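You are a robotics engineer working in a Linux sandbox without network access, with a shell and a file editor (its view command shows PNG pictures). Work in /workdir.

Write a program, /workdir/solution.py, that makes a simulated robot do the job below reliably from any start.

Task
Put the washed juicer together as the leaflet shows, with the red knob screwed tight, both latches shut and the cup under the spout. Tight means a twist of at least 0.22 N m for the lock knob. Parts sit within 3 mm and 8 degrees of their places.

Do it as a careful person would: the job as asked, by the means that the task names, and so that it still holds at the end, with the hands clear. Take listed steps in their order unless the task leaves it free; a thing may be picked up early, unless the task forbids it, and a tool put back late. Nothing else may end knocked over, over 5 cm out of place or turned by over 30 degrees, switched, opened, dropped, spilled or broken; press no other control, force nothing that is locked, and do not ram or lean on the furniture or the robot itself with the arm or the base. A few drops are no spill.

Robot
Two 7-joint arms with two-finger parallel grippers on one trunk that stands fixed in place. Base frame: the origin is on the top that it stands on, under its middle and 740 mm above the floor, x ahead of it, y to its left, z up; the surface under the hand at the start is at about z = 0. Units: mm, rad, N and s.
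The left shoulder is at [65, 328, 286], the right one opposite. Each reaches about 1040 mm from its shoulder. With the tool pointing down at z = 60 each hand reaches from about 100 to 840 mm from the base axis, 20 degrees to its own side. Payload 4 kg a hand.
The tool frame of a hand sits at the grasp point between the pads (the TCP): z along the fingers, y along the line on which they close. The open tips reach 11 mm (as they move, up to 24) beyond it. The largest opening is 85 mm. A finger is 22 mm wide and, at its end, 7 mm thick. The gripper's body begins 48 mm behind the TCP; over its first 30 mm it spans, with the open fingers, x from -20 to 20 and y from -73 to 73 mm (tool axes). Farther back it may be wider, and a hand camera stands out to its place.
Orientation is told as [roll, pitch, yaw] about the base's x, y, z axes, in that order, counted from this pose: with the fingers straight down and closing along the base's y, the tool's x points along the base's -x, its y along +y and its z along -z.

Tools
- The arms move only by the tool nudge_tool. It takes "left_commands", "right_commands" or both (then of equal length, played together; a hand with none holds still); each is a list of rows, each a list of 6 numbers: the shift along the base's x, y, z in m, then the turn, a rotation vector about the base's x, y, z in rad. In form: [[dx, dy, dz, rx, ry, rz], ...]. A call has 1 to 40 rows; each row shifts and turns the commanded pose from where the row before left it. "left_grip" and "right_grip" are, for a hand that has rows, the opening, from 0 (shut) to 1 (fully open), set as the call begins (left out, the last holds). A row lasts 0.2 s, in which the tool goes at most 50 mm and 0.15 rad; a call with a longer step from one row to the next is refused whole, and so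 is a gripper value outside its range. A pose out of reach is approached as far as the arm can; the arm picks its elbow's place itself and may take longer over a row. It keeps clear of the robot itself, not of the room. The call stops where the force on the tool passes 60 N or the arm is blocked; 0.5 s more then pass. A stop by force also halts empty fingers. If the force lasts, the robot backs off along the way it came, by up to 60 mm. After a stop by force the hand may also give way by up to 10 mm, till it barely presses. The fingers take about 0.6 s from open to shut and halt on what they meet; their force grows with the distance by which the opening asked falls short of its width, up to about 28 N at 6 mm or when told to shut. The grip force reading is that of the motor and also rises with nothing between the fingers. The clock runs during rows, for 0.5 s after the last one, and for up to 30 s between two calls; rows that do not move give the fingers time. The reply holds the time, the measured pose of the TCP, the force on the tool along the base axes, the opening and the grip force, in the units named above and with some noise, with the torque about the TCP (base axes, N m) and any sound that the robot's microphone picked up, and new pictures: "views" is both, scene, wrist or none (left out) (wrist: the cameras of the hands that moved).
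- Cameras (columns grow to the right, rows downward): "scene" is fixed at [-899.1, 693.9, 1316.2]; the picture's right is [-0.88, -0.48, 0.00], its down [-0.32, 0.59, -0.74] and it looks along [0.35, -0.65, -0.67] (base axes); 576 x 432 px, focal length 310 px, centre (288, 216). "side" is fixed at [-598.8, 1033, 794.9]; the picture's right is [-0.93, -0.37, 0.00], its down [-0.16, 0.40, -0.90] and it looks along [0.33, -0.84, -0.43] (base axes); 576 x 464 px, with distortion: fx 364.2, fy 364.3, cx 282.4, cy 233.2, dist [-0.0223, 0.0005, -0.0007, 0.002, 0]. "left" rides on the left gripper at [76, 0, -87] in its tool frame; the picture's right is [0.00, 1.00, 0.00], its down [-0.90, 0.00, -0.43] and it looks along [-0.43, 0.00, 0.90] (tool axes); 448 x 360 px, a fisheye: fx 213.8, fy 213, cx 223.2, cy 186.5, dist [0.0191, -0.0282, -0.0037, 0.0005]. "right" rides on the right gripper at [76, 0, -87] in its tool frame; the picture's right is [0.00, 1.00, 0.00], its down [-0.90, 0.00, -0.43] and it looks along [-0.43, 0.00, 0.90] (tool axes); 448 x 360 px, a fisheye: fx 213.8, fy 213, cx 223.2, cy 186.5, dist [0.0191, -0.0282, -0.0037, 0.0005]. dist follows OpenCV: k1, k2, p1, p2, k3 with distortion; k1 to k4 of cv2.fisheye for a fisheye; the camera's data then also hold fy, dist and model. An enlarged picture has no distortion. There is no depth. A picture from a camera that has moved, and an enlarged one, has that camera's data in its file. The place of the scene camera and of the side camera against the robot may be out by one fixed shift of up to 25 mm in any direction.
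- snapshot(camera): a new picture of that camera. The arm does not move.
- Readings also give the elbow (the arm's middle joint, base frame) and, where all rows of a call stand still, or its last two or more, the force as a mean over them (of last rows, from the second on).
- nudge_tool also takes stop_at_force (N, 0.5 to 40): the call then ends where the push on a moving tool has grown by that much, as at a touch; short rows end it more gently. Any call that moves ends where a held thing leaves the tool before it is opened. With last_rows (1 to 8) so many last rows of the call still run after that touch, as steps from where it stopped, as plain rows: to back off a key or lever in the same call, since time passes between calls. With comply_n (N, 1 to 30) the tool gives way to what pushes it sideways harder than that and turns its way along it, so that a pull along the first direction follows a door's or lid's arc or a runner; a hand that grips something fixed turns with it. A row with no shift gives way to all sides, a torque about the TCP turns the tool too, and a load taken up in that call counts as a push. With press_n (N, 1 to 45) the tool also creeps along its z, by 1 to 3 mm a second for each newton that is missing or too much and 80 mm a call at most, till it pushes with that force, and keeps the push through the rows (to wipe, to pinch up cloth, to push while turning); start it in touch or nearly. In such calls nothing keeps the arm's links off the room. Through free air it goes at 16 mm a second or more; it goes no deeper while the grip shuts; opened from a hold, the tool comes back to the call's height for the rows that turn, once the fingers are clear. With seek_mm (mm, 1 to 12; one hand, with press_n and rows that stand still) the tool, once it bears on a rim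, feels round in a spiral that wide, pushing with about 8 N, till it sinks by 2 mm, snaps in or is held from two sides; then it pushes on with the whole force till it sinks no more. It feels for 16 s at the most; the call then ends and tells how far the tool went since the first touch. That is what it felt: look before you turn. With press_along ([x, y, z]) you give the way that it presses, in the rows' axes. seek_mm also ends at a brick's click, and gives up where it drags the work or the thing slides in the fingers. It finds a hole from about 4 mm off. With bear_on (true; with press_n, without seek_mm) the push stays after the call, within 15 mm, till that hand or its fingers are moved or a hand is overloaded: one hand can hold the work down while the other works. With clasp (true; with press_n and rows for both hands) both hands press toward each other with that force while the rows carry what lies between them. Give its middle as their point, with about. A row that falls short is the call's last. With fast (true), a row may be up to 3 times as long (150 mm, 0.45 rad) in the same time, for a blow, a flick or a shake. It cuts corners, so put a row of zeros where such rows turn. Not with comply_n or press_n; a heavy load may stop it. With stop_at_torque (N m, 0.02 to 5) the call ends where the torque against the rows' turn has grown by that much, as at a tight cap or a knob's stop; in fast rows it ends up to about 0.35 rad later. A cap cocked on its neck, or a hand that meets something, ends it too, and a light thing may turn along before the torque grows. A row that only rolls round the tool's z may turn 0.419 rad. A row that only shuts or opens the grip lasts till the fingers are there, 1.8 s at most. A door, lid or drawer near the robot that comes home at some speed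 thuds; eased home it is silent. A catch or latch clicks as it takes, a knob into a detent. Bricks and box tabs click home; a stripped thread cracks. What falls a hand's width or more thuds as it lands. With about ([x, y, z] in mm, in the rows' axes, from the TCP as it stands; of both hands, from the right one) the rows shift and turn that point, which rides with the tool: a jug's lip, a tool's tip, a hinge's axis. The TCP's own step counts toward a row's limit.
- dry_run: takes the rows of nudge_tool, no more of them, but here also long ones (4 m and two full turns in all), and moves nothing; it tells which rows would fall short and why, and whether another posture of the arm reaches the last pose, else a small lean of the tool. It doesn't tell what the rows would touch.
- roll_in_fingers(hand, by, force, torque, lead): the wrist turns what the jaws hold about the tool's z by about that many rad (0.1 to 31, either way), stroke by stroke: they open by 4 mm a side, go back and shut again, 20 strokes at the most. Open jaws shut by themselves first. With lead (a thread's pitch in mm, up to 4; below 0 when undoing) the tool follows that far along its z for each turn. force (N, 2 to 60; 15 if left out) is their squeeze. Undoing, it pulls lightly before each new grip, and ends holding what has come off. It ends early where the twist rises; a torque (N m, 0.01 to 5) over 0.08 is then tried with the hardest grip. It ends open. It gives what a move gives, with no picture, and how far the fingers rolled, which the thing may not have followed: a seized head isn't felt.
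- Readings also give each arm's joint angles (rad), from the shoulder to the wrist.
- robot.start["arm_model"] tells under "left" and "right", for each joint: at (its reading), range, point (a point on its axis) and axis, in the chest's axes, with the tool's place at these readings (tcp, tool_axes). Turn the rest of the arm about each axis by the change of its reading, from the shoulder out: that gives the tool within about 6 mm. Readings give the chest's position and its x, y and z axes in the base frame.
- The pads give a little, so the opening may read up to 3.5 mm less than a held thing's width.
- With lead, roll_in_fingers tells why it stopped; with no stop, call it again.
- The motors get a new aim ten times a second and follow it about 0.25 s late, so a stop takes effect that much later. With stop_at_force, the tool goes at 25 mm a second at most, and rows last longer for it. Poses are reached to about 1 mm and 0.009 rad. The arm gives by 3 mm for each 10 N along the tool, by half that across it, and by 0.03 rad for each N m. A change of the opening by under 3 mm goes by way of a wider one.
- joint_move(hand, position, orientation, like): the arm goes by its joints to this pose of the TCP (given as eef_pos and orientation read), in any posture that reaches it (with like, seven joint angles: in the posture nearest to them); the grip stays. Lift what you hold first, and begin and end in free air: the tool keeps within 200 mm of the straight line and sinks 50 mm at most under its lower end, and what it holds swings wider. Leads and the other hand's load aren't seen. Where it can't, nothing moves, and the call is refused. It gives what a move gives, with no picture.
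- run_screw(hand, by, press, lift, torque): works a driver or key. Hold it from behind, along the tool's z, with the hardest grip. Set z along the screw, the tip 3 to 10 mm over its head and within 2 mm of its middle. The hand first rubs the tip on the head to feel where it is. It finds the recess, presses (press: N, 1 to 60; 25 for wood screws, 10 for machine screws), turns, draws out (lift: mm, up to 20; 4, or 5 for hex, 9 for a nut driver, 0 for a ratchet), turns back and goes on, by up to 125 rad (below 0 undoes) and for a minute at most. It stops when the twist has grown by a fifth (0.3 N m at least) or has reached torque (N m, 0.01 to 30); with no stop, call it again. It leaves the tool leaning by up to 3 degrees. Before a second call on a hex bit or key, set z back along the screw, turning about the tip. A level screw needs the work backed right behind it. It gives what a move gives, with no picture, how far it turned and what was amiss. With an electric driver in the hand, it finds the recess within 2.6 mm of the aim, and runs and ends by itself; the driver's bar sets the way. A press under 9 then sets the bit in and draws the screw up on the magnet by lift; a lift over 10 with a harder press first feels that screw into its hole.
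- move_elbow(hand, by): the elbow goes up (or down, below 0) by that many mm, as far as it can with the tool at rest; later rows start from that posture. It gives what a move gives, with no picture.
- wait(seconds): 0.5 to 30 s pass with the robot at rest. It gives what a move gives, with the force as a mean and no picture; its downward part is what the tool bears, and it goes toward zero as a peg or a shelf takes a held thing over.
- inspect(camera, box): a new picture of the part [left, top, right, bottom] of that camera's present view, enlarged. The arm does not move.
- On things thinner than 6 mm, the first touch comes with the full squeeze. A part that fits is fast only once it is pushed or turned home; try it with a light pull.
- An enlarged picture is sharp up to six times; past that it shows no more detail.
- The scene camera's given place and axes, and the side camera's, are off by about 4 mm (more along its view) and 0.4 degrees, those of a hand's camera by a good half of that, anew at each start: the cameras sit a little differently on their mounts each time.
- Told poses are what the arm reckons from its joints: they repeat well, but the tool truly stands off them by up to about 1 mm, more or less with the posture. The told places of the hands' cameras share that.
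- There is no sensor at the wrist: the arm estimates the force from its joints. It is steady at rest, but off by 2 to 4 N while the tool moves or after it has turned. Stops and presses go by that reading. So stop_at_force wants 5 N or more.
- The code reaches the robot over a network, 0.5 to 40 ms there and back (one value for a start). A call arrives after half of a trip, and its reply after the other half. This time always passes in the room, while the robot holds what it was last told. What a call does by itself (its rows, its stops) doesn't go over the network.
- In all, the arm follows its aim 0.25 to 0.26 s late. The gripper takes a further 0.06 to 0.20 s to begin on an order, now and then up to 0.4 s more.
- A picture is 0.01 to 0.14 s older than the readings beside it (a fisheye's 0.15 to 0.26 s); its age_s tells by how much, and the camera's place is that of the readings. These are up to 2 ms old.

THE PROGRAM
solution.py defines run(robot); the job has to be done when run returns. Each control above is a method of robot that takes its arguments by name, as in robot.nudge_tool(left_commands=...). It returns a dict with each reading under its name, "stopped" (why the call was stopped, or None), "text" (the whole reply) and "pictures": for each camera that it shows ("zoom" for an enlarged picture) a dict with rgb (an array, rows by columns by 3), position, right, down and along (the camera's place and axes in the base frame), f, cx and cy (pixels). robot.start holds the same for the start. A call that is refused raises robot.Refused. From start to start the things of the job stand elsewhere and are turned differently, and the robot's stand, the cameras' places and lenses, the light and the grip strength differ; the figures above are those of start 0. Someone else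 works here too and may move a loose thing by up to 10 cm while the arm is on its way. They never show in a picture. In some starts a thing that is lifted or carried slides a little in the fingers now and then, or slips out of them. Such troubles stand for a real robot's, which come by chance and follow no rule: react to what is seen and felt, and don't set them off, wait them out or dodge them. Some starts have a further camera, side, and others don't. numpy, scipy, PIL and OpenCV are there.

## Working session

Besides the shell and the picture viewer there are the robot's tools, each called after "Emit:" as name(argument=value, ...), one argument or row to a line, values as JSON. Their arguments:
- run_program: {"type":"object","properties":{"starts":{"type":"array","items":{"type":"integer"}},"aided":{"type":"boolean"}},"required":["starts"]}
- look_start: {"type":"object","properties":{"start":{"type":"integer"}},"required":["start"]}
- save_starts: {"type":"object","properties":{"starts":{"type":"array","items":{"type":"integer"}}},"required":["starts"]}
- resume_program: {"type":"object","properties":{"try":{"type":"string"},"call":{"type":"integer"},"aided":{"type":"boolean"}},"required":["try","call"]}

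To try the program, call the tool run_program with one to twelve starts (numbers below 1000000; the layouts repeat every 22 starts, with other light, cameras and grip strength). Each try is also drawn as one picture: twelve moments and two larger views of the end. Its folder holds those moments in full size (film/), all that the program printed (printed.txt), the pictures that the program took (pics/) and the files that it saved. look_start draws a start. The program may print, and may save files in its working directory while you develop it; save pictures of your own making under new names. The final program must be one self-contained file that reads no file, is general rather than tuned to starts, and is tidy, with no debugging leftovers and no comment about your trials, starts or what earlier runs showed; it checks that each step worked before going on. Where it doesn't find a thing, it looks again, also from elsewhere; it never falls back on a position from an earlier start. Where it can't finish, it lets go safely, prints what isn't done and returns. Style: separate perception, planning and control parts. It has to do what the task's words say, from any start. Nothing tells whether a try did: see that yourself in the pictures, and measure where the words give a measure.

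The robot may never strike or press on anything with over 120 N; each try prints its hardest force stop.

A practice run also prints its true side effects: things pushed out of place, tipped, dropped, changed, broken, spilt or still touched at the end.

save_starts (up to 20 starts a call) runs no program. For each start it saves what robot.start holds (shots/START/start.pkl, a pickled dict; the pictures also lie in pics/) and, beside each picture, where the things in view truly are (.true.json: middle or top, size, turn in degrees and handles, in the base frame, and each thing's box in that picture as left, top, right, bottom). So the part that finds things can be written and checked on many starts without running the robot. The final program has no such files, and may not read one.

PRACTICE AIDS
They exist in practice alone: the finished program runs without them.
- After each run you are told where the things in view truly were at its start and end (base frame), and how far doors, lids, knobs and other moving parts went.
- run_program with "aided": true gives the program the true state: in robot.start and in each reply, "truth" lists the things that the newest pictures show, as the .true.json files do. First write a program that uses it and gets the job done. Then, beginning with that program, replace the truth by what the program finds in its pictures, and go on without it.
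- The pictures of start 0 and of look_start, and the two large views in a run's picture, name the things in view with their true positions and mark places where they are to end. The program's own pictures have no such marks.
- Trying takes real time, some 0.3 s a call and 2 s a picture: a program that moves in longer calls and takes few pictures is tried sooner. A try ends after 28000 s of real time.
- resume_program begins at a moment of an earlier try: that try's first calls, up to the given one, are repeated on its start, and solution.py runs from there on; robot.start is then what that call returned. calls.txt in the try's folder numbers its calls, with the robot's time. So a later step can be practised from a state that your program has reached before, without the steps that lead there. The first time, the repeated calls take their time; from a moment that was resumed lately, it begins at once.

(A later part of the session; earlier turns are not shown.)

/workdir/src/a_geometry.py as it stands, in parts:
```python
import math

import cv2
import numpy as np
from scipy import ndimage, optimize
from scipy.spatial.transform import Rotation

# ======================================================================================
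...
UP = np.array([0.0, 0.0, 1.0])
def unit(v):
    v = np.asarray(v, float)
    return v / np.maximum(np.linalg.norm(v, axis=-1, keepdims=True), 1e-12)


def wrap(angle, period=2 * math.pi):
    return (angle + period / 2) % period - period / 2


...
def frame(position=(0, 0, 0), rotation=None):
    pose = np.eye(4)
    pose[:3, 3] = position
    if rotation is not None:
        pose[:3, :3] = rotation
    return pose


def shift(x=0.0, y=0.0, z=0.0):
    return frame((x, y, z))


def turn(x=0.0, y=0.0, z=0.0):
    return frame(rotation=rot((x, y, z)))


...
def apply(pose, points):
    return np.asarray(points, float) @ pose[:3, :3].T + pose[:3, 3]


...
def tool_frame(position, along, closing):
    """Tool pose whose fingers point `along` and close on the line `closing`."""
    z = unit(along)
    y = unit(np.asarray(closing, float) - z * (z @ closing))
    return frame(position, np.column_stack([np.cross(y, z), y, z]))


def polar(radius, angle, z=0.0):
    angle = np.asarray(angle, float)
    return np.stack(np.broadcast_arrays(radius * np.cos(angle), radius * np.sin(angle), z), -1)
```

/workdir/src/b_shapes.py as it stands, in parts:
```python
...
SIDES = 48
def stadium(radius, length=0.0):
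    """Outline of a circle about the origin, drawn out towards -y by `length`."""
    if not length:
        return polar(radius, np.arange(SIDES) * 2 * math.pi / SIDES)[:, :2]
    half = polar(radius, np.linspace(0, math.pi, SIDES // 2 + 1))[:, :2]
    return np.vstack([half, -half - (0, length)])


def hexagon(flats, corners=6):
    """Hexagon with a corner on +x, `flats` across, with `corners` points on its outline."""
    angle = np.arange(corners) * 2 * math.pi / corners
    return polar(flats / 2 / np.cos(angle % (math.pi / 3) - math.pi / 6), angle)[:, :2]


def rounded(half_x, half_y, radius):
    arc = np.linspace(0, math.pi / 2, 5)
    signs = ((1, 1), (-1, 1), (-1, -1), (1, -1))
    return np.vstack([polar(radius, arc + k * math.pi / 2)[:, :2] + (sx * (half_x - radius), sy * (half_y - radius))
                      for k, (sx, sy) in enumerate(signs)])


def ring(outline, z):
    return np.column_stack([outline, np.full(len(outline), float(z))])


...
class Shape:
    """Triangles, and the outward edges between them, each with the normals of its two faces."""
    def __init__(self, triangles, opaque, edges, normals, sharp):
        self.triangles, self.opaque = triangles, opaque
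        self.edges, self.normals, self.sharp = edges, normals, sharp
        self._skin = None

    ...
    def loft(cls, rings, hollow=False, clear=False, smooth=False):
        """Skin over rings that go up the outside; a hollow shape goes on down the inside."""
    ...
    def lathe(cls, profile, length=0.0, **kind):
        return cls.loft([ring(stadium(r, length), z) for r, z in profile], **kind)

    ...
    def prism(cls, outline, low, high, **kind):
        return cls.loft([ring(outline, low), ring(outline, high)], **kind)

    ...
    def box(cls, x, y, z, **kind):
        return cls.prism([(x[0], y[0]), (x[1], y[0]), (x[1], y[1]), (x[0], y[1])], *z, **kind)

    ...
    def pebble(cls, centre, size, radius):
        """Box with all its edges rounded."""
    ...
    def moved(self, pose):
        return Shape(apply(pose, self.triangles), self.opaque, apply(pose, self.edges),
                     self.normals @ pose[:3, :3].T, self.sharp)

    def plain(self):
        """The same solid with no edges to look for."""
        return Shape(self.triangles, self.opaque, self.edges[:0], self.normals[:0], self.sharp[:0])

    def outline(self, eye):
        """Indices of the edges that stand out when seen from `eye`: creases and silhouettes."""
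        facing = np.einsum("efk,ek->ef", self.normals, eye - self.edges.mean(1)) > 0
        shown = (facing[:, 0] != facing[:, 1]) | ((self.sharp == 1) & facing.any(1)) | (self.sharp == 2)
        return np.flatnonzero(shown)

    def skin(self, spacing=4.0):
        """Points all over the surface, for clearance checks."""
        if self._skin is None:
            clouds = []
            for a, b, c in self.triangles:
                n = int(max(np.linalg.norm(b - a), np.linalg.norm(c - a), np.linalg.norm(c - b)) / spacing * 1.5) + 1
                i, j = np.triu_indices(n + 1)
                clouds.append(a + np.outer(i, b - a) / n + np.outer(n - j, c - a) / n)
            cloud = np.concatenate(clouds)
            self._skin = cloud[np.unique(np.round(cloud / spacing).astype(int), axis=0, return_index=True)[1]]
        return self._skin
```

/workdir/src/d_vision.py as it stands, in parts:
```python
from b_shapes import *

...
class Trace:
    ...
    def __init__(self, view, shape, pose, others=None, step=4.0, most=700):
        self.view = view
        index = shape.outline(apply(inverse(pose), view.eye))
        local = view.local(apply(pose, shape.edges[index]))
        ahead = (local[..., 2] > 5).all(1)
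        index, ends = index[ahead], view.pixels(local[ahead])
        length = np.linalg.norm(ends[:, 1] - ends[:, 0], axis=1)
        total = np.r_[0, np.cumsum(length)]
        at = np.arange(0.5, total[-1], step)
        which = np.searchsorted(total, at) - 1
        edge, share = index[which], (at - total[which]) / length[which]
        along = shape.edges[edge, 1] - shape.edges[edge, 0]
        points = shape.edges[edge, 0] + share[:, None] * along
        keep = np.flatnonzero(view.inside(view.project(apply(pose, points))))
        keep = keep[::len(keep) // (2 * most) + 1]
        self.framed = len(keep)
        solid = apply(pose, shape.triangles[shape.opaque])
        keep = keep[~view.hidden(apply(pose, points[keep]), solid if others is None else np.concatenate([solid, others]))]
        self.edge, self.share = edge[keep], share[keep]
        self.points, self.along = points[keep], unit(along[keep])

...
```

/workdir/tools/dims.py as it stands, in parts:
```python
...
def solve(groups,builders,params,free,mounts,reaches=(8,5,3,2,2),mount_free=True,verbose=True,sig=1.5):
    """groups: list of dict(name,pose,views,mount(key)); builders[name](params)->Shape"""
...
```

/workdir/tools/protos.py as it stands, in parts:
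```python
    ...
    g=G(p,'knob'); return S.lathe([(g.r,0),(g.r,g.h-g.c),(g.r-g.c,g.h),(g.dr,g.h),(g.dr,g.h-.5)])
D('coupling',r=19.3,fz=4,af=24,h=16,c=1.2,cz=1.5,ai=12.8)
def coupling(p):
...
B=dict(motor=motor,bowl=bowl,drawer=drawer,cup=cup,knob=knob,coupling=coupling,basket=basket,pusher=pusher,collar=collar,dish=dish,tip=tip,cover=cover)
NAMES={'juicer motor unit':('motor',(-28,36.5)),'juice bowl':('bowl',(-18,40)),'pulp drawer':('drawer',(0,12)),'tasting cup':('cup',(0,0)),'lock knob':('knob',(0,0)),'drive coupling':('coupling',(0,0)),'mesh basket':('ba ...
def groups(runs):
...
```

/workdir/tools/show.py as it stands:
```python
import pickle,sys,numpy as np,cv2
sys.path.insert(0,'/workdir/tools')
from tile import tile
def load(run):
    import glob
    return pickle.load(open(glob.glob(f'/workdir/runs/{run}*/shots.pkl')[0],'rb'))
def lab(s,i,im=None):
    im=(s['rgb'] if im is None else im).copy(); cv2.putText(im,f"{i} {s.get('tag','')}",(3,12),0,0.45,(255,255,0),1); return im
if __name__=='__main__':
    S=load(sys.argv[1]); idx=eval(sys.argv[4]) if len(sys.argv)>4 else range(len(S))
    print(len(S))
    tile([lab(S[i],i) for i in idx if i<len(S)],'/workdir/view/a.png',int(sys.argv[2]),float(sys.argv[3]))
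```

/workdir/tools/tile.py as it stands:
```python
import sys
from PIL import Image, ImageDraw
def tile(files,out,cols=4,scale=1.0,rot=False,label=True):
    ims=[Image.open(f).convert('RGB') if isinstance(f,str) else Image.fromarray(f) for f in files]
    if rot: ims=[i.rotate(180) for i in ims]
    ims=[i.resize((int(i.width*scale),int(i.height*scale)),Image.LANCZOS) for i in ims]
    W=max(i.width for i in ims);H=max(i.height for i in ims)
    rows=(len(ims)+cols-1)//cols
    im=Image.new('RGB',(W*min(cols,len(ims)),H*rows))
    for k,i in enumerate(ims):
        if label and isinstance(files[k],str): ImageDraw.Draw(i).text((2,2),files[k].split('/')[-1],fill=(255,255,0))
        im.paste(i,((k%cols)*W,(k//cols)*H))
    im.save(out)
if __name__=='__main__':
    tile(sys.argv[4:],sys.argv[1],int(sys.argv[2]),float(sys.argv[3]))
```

View /workdir/view/a.png

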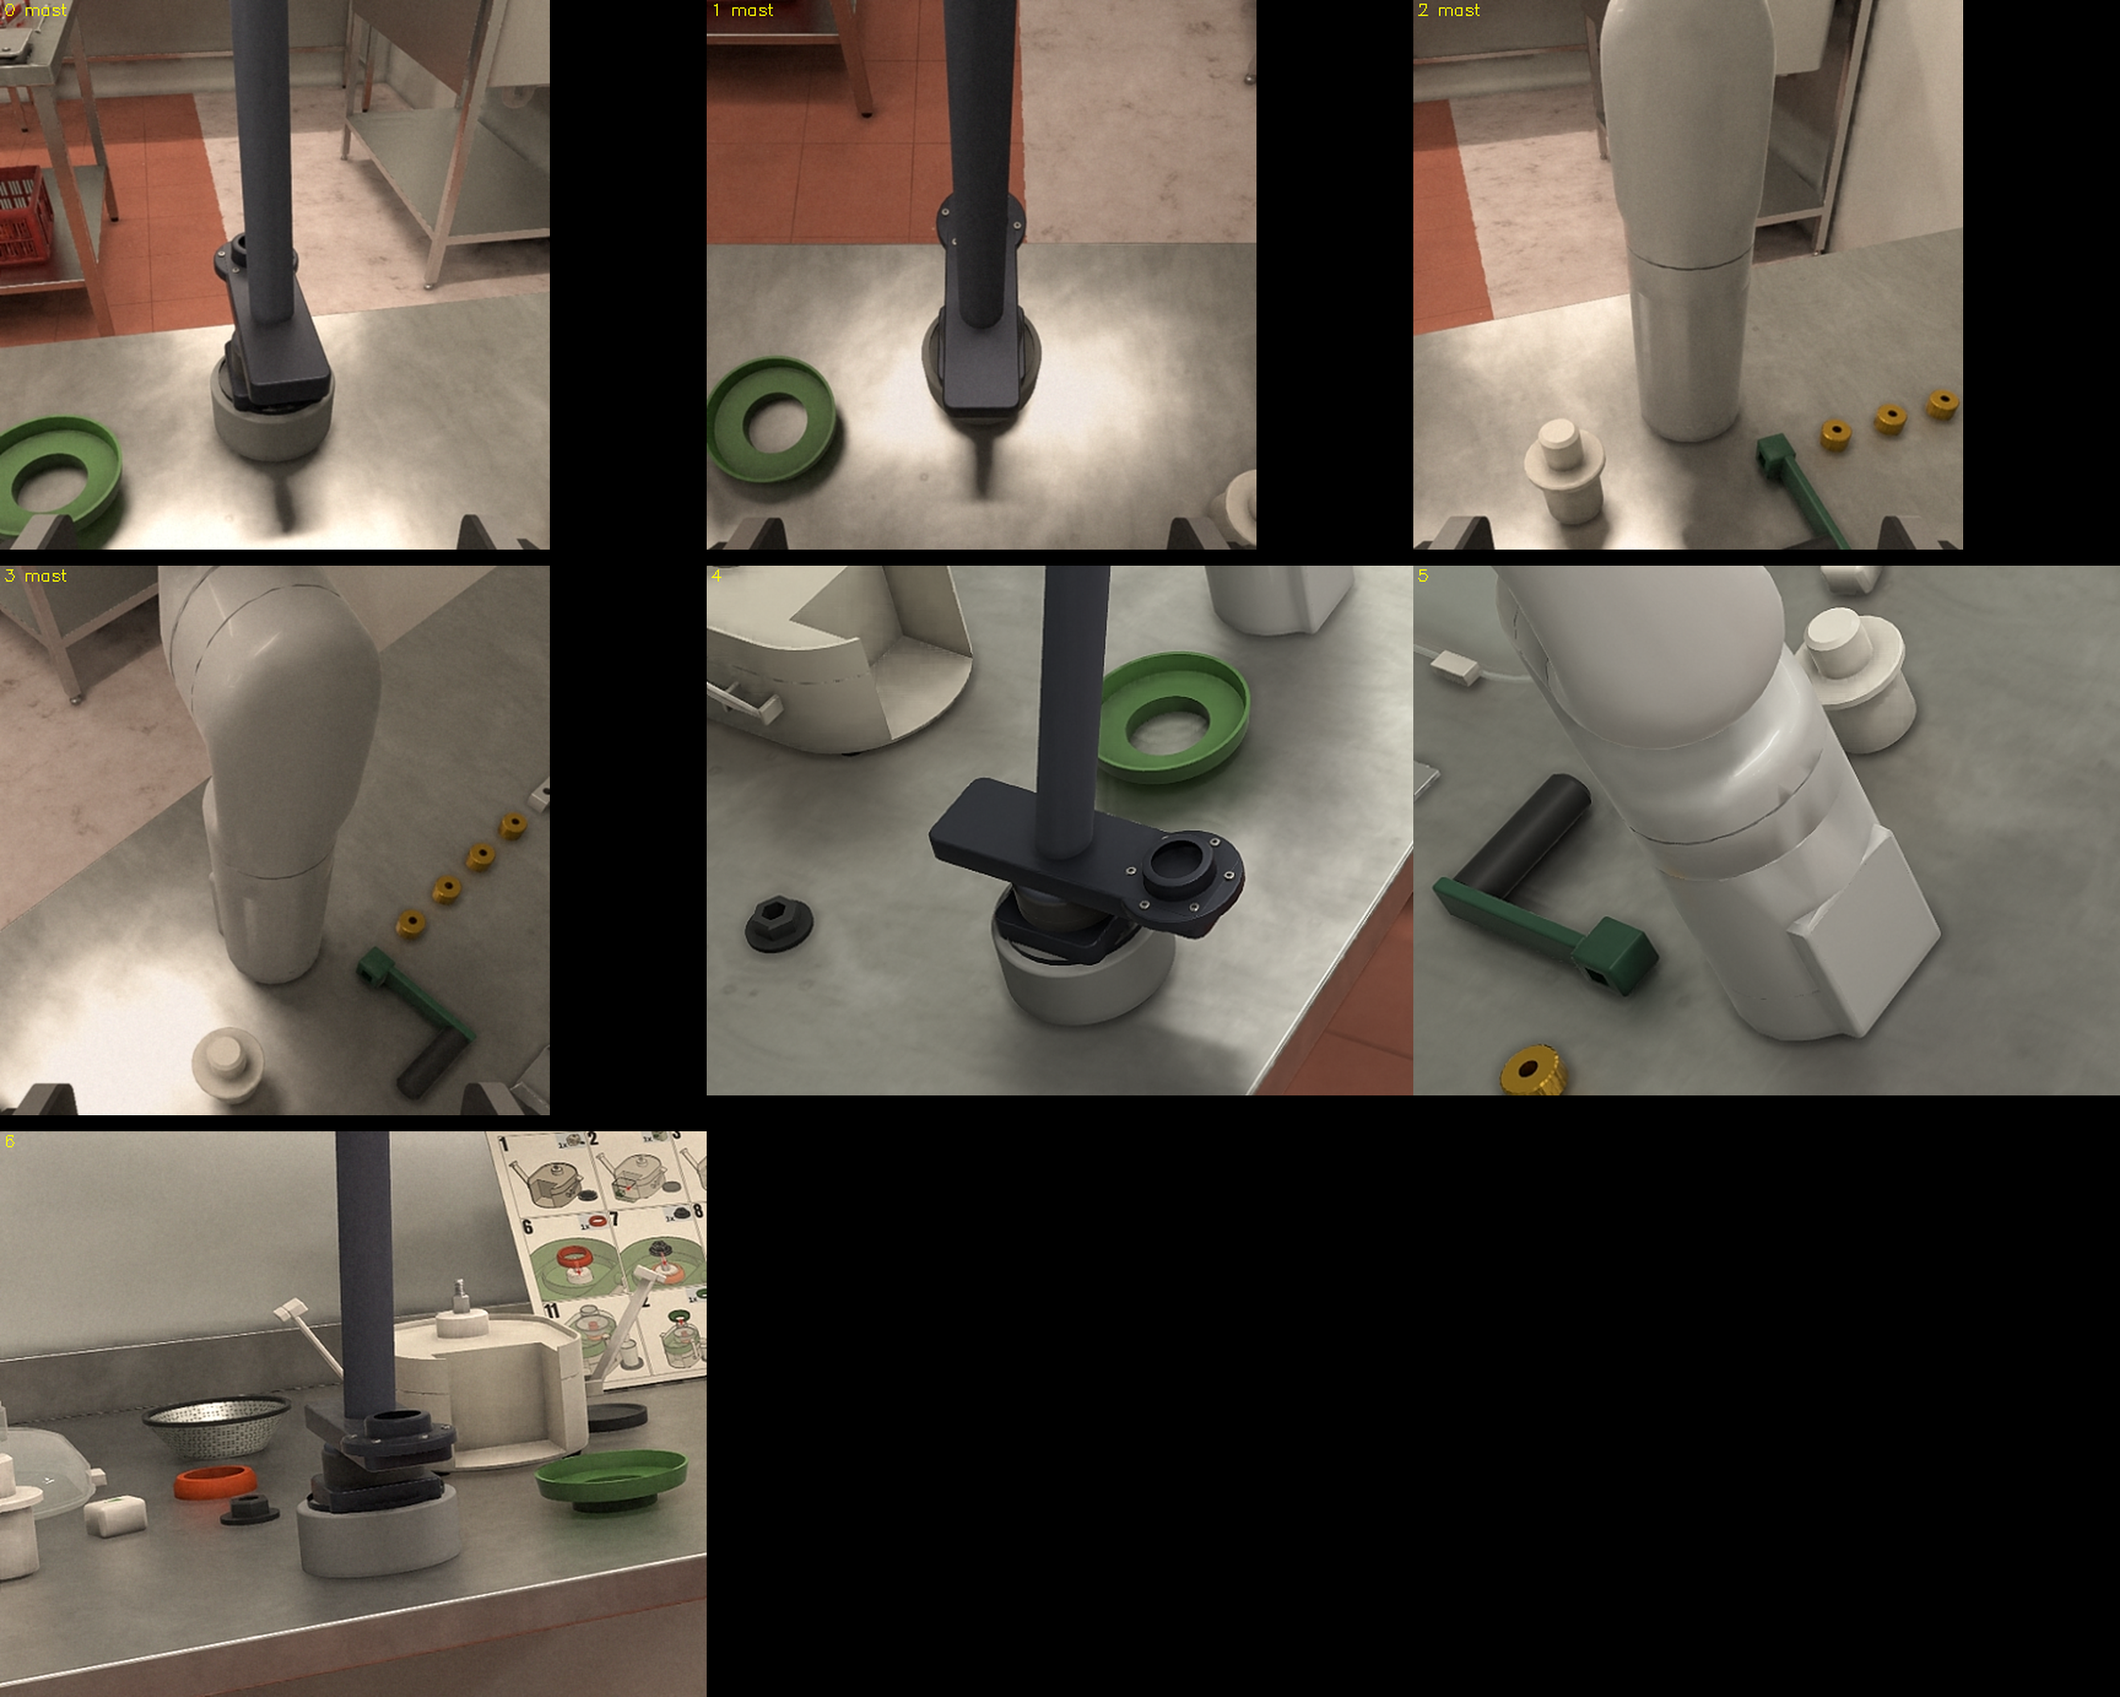

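```bash
cd /workdir/tools; python3 -c "
from show import *
from dev import *
S=load('010')
def ray(s,u,v): return np.array(s['position']),unit(np.array(s['right'])*(u-s['cx'])/s['f']+np.array(s['down'])*(v-s['cy'])/s['f']+np.array(s['along']))
def tri(*R):
    A=sum(np.eye(3)-np.outer(d,d) for p,d in R); b=sum((np.eye(3)-np.outer(d,d))@p for p,d in R); return np.round(np.linalg.solve(A,b))
k=1/1.249
print(tri(ray(S[0],252*k,393*k),ray(S[1],243*k,413*k)),tri(ray(S[0],335*k,383*k),ray(S[1],318*k,413*k)))
def onz(s,u,v,z): p,d=ray(s,u,v); return np.round(p+d*(z-p[2])/d[2])
print('edge',onz(S[1],100*k,247*k,0),'rear',onz(S[1],280*k,195*k,110),'pole',onz(S[1],258*k,322*k,105),onz(S[1],302*k,322*k,105))
"
```

```text
[ 69. -28. 103.] [ 70.  23. 105.]
edge [-139. -175.    0.] rear [-103.   -1.  110.] pole [  2. -17. 105.] [  2.  14. 105.]
```

```bash
cd /workdir/src; python3 - <<'EOF'
import re
s=open('b_shapes.py').read()
s=s.replace('''    """Hexagon with a corner on +x, `flats` across, with `corners` points on its outline."""
    angle = np.arange(corners) * 2 * math.pi / corners
    return polar(flats / 2 / np.cos(angle % (math.pi / 3) - math.pi / 6), angle)[:, :2]''','''    """Hexagon with a flat facing +x, `flats` across, with `corners` points on its outline."""
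    angle = np.arange(corners) * 2 * math.pi / corners + (math.pi / 6 if corners == 6 else 0)
    return polar(flats / 2 / np.cos(wrap(angle, math.pi / 3)), angle)[:, :2]''')
s=s.replace('''    def plain(self):
        """The same solid with no edges to look for."""
        return Shape(self.triangles, self.opaque, self.edges[:0], self.normals[:0], self.sharp[:0])
''','''    def showing(self, test):
        """The same solid with only those edges to look for whose middles (x, y, z) pass the test."""
        keep = test(*self.edges.mean(1).T)
        return Shape(self.triangles, self.opaque, self.edges[keep], self.normals[keep], self.sharp[keep])

    def plain(self):
        return self.showing(lambda x, y, z: np.zeros(len(x), bool))

    def solid(self, pose):
        """The triangles that hide what lies behind them."""
        return apply(pose, self.triangles[self.opaque])
''')
old=s[s.index('    def skin(self'):]
new='''    def skin(self, spacing=3.0):
        """Points all over the surface, for clearance checks."""
        if spacing not in self._skins:
            clouds = []
            for face in self.triangles:
                lengths = np.linalg.norm(np.roll(face, -1, 0) - np.roll(face, -2, 0), axis=1)
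                apex, left, right = np.roll(face, -lengths.argmin(), 0)
                base = np.linspace(left, right, int(lengths.min() / spacing * 1.5) + 2)
                clouds.append(np.linspace(base, apex, int(lengths.max() / spacing * 1.5) + 2).reshape(-1, 3))
            cloud = np.concatenate(clouds)
            cells = np.round(cloud / spacing).astype(np.int64) @ (1 << 40, 1 << 20, 1)
            self._skins[spacing] = cloud[np.unique(cells, return_index=True)[1]]
        return self._skins[spacing]
'''
s=s.replace(old,new).replace('self._skin = None','self._skins = {}')
open('b_shapes.py','w').write(s)
s=open('d_vision.py').read()
s=s.replace("solid = apply(pose, shape.triangles[shape.opaque])","solid = shape.solid(pose)")
open('d_vision.py','w').write(s)
EOF
cat > c_models.py <<'EOF'
from b_shapes import *

# ======================================================================================
# Models: the gripper, the fixed surroundings and the parts of the juicer
# ======================================================================================

FULL_OPENING = 85.0
PAD_HALF_WIDTH = 11.0


def finger_reach(opening):
    """How far the fingertips stand beyond the TCP."""
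    return math.sqrt(57.15 ** 2 - (opening / 2 - 5.5) ** 2) - 32.6


@functools.lru_cache(maxsize=None)
def hand_boxes(opening):
    """The half of the hand on the tool's +y side, as poses and half sizes of boxes."""
    half, tip = opening / 2, finger_reach(opening)
    elbow = (55 + 7 * min(opening / 40, 1), -67 - 24 * opening / FULL_OPENING)

    def block(x, y, z):
        return shift(*np.mean([x, y, z], 1)), np.ptp([x, y, z], axis=1) / 2

    def link(a, b, half_width, half_thickness):
        along = np.subtract(b, a)
        pose = shift(0, *np.add(a, b) / 2) @ turn(x=-math.atan2(*along))
        return pose, (half_width, half_thickness, np.linalg.norm(along) / 2 + half_thickness / 2)

    boxes = [block((-11, 11), (half, half + 7), (tip - 38, tip)),
             block((-7.5, 7.5), (half + 7, half + 13), (tip - 42, tip - 6.5)),
             link((half + 6, tip - 43), (half + 27, tip - 50), 14, 6),
             link((13, -81), (half + 7.6, tip - 46), 19, 6.5),
             link((half + 25.5, tip - 50), elbow, 13.5, 7),
             link((30, -100), elbow, 13, 9),
             block((-17, 17), (0, 30), (-70, -49)),
             block((-30, 30), (0, 42), (-100, -70)),
             block((-40, 40), (0, 42), (-135, -100)),
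             block((-55, -30), (0, 16), (-126, -85)),
             block((35, 102), (0, 17), (-135, -83)),
             block((30, 86), (0, 47), (-180, -131)),
             block((-46, 46), (0, 46), (-355, -131))]
    return np.array([pose for pose, _ in boxes]), np.array([size for _, size in boxes], float)


@functools.lru_cache(maxsize=None)
def finger_triangles(opening):
    """What the hand hides from its own camera, in the tool's frame."""
    poses, sizes = hand_boxes(opening)
    cube = Shape.box((-1, 1), (-1, 1), (-1, 1)).triangles
    half = np.concatenate([apply(pose, cube * (size + 0.8)) for pose, size in zip(poses[:8], sizes[:8])])
    return np.concatenate([half, half[:, ::-1] * (1, -1, 1)])


MAST = (Shape.lathe([(51, 0), (51, 62)]) + Shape.box((-110, 72), (-28, 28), (60, 107))
        + Shape.lathe([(19, 100), (19, 800)]))
ARM_FOOT = Shape.lathe([(48, 0), (48, 200), (62, 250), (62, 345)]) + Shape.box((-72, 0), (-38, 38), (0, 95))
TABLE_FRONT = -110.0

LEAFLET = Shape.prism([(-96.5, 0), (96.5, 0), (96.5, 265)], -210, 210).moved(
    frame(rotation=[[0, 0, 1], [1, 0, 0], [0, 1, 0]])).showing(lambda x, y, z: np.abs(z - (y + 96.5) * 265 / 193) < 1)

Grasp = collections.namedtuple("Grasp", "tool width cost")
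LEANS = np.radians([0, 10, -10, 20, -20, 30, -30, 42, -42])
ALL_ROUND = np.radians(np.arange(0, 360, 15))


def pinches(centre, closing, width, bite, floor, cost=0.0, leans=LEANS, along=-UP):
    """Grasps that close on `centre`, with the tips up to `bite` beyond it and never below `floor`."""
    out = []
    for side, lean in itertools.product((1, -1), leans):
        lean *= side
        aside = np.clip(lean * 17, -6, 6) if centre[2] - floor < bite + 4 else 0.0
        depth = min(bite, (centre[2] - floor - (PAD_HALF_WIDTH - abs(aside)) * abs(math.sin(lean))) / math.cos(lean))
        tool = tool_frame(centre, along, side * np.asarray(closing, float)) @ turn(y=lean)
        out.append(Grasp(tool @ shift(aside, 0, depth - finger_reach(width)), width, cost + (lean / 0.45) ** 2))
    return out


def across(height, width, bite, floor, angles=ALL_ROUND[:12], **more):
    """Grasps across the axis of a part that stands on it."""
    return [g for a in angles for g in pinches((0, 0, height), polar(1, a), width, bite, floor, **more)]


class Part:
    """A loose part. Its origin is at the middle of its foot; `seat` is its place in the motor unit's frame.

    `period` is the turn after which it fits again (0 for a round part). It comes to its seat from
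    `hover` mm above, and begins to fit closely `mouth` mm before it is home.
    """

    def __init__(self, name, shape, grasps=(), seat=(0, 0, 0), period=2 * math.pi, hover=0.0, mouth=0.0):
        self.name, self.shape, self.grasps = name, shape, list(grasps)
        self.seat, self.period, self.hover, self.mouth = shift(*seat), period, hover, mouth
        corners = shape.triangles.reshape(-1, 3)
        self.middle = (corners.min(0) + corners.max(0)) / 2
        self.radius = np.linalg.norm(corners - self.middle, axis=1).max()
        self.height = corners[:, 2].max()

    def turns(self):
        """The turns about its axis that leave it looking the same."""
        return np.arange(0, 2 * math.pi - 0.01, self.period) if self.period else ALL_ROUND


def motor_shape():
    def wall(radius):
        corner = polar(radius, np.linspace(-math.acos(42 / radius), 0, 9))[:, :2] - (0, 80)
        return np.vstack([corner, stadium(radius, 80)[:SIDES // 2 + 1], corner[::-1] * (-1, 1)])

    deck = Shape.prism(np.vstack([wall(69.5), [(-42, -80), (42, -80)]]), 9, 95).showing(
        lambda x, y, z: (np.abs(x) < 42.1) & (y < -79))
    shaft = Shape.loft([ring(hexagon(12), 112), ring(hexagon(12), 128.4), ring(hexagon(9.6), 130)])
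    return (deck + Shape.prism(np.vstack([wall(72), wall(69.5)[::-1]]), 5, 100).showing(lambda x, y, z: z > 6)
            + Shape.lathe([(72, 5), (72, 9)], 80).showing(lambda x, y, z: (z < 6) | ((np.abs(x) < 42) & (y < 0)))
            + Shape.lathe([(20, 94), (20, 112.7), (18, 114.7)]) + shaft + Shape.lathe([(4, 125), (4, 143)])
            + Shape.lathe([(32.7, 0), (32.7, 10)]).moved(shift(COASTER))
            + Shape.box((-88, 88), (-87, -49), (43, 57)).plain() + Shape.box((-14, 14), (60, 79), (28, 52)).plain())


def bowl_shape():
    def window(margin, z):
        return ring([(-30 - margin, -131.8), (30 + margin, -131.8), (30 + margin, -85), (-30 - margin, -85)], z)

    wall = Shape.lathe([(68, 0), (68, 8), (72, 8), (72, 45), (69.8, 45), (69.8, 6.3), (65, 6.3), (65, 0)], 80, hollow=True)
    well = Shape.lathe([(58.7, 0), (58.7, 20.5), (56, 20.5), (56, 3), (20.9, 3), (20.9, 0)], hollow=True)
    frame_ = Shape.loft([window(0.2, 2.9) + (0, 0, 0), window(0.1, 3), window(0, 3), window(0, 0.1)], hollow=True)
    spout = Shape.lathe([(11, 71), (11, 84.5), (8, 84.5), (8, 107), (7, 108)]).moved(shift(z=20) @ turn(y=math.pi / 2))
    return (wall.showing(lambda x, y, z: (z > 7) | (np.hypot(x, y - np.clip(y, -80, 0)) > 66))
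            + well.showing(lambda x, y, z: (z > 2) | (np.hypot(x, y) < 30))
            + Shape.prism(window(0, 0)[:, :2], 2.9, 3).showing(lambda x, y, z: z > 2.95)
            + spout.showing(lambda x, y, z: x > 72) + Shape.lathe([(66, 0.5), (66, 1.5)], 80).plain())


def cover_shape():
    dome = [(54.5 + 17.5 * math.cos(a), 15 + 24.5 * math.sin(a)) for a in np.linspace(0, 1.5, 7)]
    chute = Shape.lathe([(29.1, 32), (29.1, 64), (26.5, 64), (26.5, 80), (23.4, 80), (23.4, 32)], hollow=True, clear=True)
    lug = Shape.box((69.3, 80), (-80, -56), (6, 15.5))
    return (Shape.lathe([(67, 0), (67, 5.9), (71.9, 6)] + dome, 80, clear=True, smooth=True)
            + chute.showing(lambda x, y, z: (z > 33) | (np.hypot(x, y) < 25)) + lug + lug.moved(shift(-149.3)))


def cup_shape():
    rim = [(28.6 + 1.2 * math.cos(a), 78.7 + 1.2 * math.sin(a)) for a in np.linspace(-1.57, 4.19, 12)]
    return Shape.lathe([(23.4, 0), (28.7, 78)], clear=True, smooth=True) + Shape.lathe(rim, hollow=True, smooth=True)


def drawer_shape():
    outer, inner = rounded(39.8, 32, 3.7), rounded(37.3, 29.5, 1.3)
    return (Shape.loft([ring(outer, 0), ring(outer, 78), ring(inner, 78), ring(inner, 3)], clear=True)
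            + Shape.pebble((0, -44.5, 47.5), (24, 27, 16), 2.5))


def coupling_shape():
    flange, outer, top, hole = stadium(19.6), *(hexagon(flats, SIDES) for flats in (24.2, 21.6, 13))
    return Shape.loft([ring(flange, 0), ring(flange, 4), ring(outer, 4), ring(outer, 14.5), ring(top, 16),
                       ring(hole, 16), ring(hole, 0)], hollow=True)


def basket_shape():
    profile = [(31.5, 0), (31.5, 2), (51.4, 34), (54.4, 34), (54.4, 38), (50.4, 38), (50.4, 34), (30, 3), (18.1, 3), (18.1, 12)]
    hole = hexagon(25.5, SIDES)
    return Shape.loft([ring(stadium(r), z) for r, z in profile] + [ring(hole, 12), ring(hole, 0)], hollow=True)


COASTER = 112.0
HEX = math.pi / 3
MOTOR = Part("motor unit", motor_shape())
DRAWER = Part("pulp drawer", drawer_shape(),
              pinches((0, -46, 47.5), (1, 0, 0), 24, 12, 20, leans=np.radians([20, 30, 42, 55]))
              + pinches((0, -30.7, 68), (0, 1, 0), 2.5, 10, 56, cost=0.2)
              + across(66, 64, 12, 40, angles=[math.pi / 2], cost=0.2)
              + [g for side in (1, -1) for g in pinches((38.5 * side, 0, 68), (1, 0, 0), 2.5, 12, 50, cost=0.4)],
              seat=(0, -112, 9), hover=100)
CUP = Part("cup", cup_shape(), across(72, 58, 12, 50), seat=(COASTER, 0, 5), period=0, hover=110, mouth=6)
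BOWL = Part("bowl", bowl_shape(),
            pinches((0, -57.3, 13), (0, 1, 0), 3, 9, 5) + pinches((-70.9, -40, 33), (1, 0, 0), 2.5, 14, 12, cost=1.5),
            seat=(0, 0, 95), hover=65, mouth=21)
TIP = Part("spout tip", Shape.pebble((0, 0, 12.6), (33, 25, 25.2), 4.3)
           + Shape.prism([(-5, -4.75), (7.9, 0), (-5, 4.75)], 24, 25.21).showing(lambda x, y, z: z > 25),
           pinches((0, 0, 12.6), (0, 1, 0), 25, 9, 3) + pinches((0, 0, 12.6), (1, 0, 0), 33, 9, 3, cost=0.2),
           seat=(101, 0, 102.5), hover=60, mouth=24)
COLLAR = Part("seal collar", Shape.lathe([(28, 0), (28, 9), (25.1, 15), (20.7, 15), (20.7, 1.5), (22.2, 0)], hollow=True),
              across(6, 56, 5, 1.8), seat=(0, 0, 98), period=0, hover=62, mouth=18)
COUPLING = Part("coupling", coupling_shape(), across(10, 24.2, 5, 5.5, angles=np.arange(3) * HEX),
                seat=(0, 0, 115), period=HEX, hover=45, mouth=16)
BASKET = Part("basket", basket_shape(), across(8, 36.2, 4, 4.5, leans=LEANS[:5]),
              seat=(0, 0, 119), period=HEX, hover=42, mouth=13)
KNOB = Part("lock knob", Shape.lathe([(14, 0), (14, 21), (13, 22), (5.5, 22), (5.5, 21.5)]),
            across(13, 28, 9, 3), seat=(0, 0, 131), period=0, hover=42, mouth=14)
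COVER = Part("cover", cover_shape(), across(54, 58.2, 9, 43), seat=(0, 0, 134), hover=42, mouth=8)
DISH = Part("feed dish", Shape.lathe([(30.6, 0), (30.6, 11), (52, 14.4), (55.1, 30), (52.5, 30), (49.8, 18),
                                      (27.3, 15.4), (27.3, 0)], hollow=True),
            [g for a in ALL_ROUND for g in pinches(polar(52.7, a, 25), polar(1, a, -0.2), 2.6, 6, 19.5,
                                                   along=-polar(0.2, a, 1), leans=LEANS[:7])],
            seat=(0, 0, 198), period=0, hover=34, mouth=17)
PUSHER = Part("pusher", Shape.lathe([(20.2, 0), (22.2, 2), (22.2, 55), (28.8, 55), (28.8, 58.5), (27.5, 60), (14, 60),
                                     (14, 83), (11, 86)]),
              across(73, 28, 10, 62), seat=(0, 0, 159), period=0, hover=85, mouth=56)
PARTS = (DRAWER, CUP, BOWL, TIP, COLLAR, COUPLING, BASKET, KNOB, COVER, DISH, PUSHER)

LATCH = Shape.box((-0.3, 2.5), (-13, 13), (0, 104)) + Shape.pebble((-2, 0, 105.6), (14.4, 26.2, 9), 1.5)
LATCH_OPEN = math.radians(30)


def latch_pose(side, angle):
    """The latch on the motor unit's +x (side 1) or -x side (side -1), standing off by `angle`."""
    return shift(0, -68, 50) @ turn(z=0 if side > 0 else math.pi) @ shift(83) @ turn(y=angle)
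EOF
python3 - <<'EOF'
s=open('/workdir/src/c_models.py').read()
s=s.replace('''    def window(margin, z):
        return ring([(-30 - margin, -131.8), (30 + margin, -131.8), (30 + margin, -85), (-30 - margin, -85)], z)

''','').replace('''    frame_ = Shape.loft([window(0.2, 2.9) + (0, 0, 0), window(0.1, 3), window(0, 3), window(0, 0.1)], hollow=True)
''','').replace("Shape.prism(window(0, 0)[:, :2], 2.9, 3)","Shape.box((-30, 30), (-131.8, -85), (2.9, 3))")
open('/workdir/src/c_models.py','w').write(s)
s=open('/workdir/src/a_geometry.py').read()
s=s.replace("import math\n","import collections\nimport functools\nimport itertools\nimport math\n").replace("from scipy import ndimage, optimize\n","from scipy import ndimage\nfrom scipy.spatial import cKDTree\n")
open('/workdir/src/a_geometry.py','w').write(s)
EOF
sed -i 's/^from b_shapes import \*/from c_models import */' d_vision.py
time python3 -c "
from c_models import *
import time
for p in (MOTOR,)+PARTS:
    t=time.time(); print(p.name,len(p.shape.triangles),len(p.shape.edges),len(p.grasps),len(p.shape.skin()),round(time.time()-t,2),np.round(p.middle),round(p.radius))
print(LEAFLET.edges)
print([np.round(g.tool[:3,2],2) for g in DRAWER.grasps[:8]])
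"
```

```text
motor unit 1428 766 0 24882 0.24 [ 28. -36.  72.] 143
pulp drawer 472 380 80 6078 0.07 [  0. -13.  39.] 70
cup 1340 1008 216 2270 0.12 [ 0.  0. 40.] 49
bowl 2060 832 36 12243 0.18 [ 18. -40.  22.] 118
spout tip 324 303 36 494 0.03 [ 0.  0. 13.] 21
seal collar 576 384 216 792 0.05 [0. 0. 8.] 29
coupling 672 348 54 482 0.06 [0. 0. 8.] 21
basket 1152 528 120 3252 0.11 [ 0.  0. 19.] 58
lock knob 476 288 216 394 0.04 [ 0.  0. 11.] 18
cover 1596 1158 216 11089 0.14 [ -0. -40.  40.] 117
feed dish 768 432 336 3244 0.07 [ 0.  0. 15.] 57
pusher 860 624 216 1906 0.11 [ 0.  0. 43.] 48
[[[ 210.   -96.5    0. ]
  [-210.   -96.5    0. ]]

 [[ 210.    96.5  265. ]
  [-210.    96.5  265. ]]

 [[-210.   -96.5    0. ]
  [-210.    96.5  265. ]]

 [[ 210.    96.5  265. ]
  [ 210.   -96.5    0. ]]]
[array([ 0.  ,  0.34, -0.94]), array([ 0.  ,  0.5 , -0.87]), array([ 0.  ,  0.67, -0.74]), array([ 0.  ,  0.82, -0.57]), array([ 0.  ,  0.34, -0.94]), array([ 0.  ,  0.5 , -0.87]), array([ 0.  ,  0.67, -0.74]), array([ 0.  ,  0.82, -0.57])]
real	0m2.711s
user	0m2.735s
sys	0m0.180s
```

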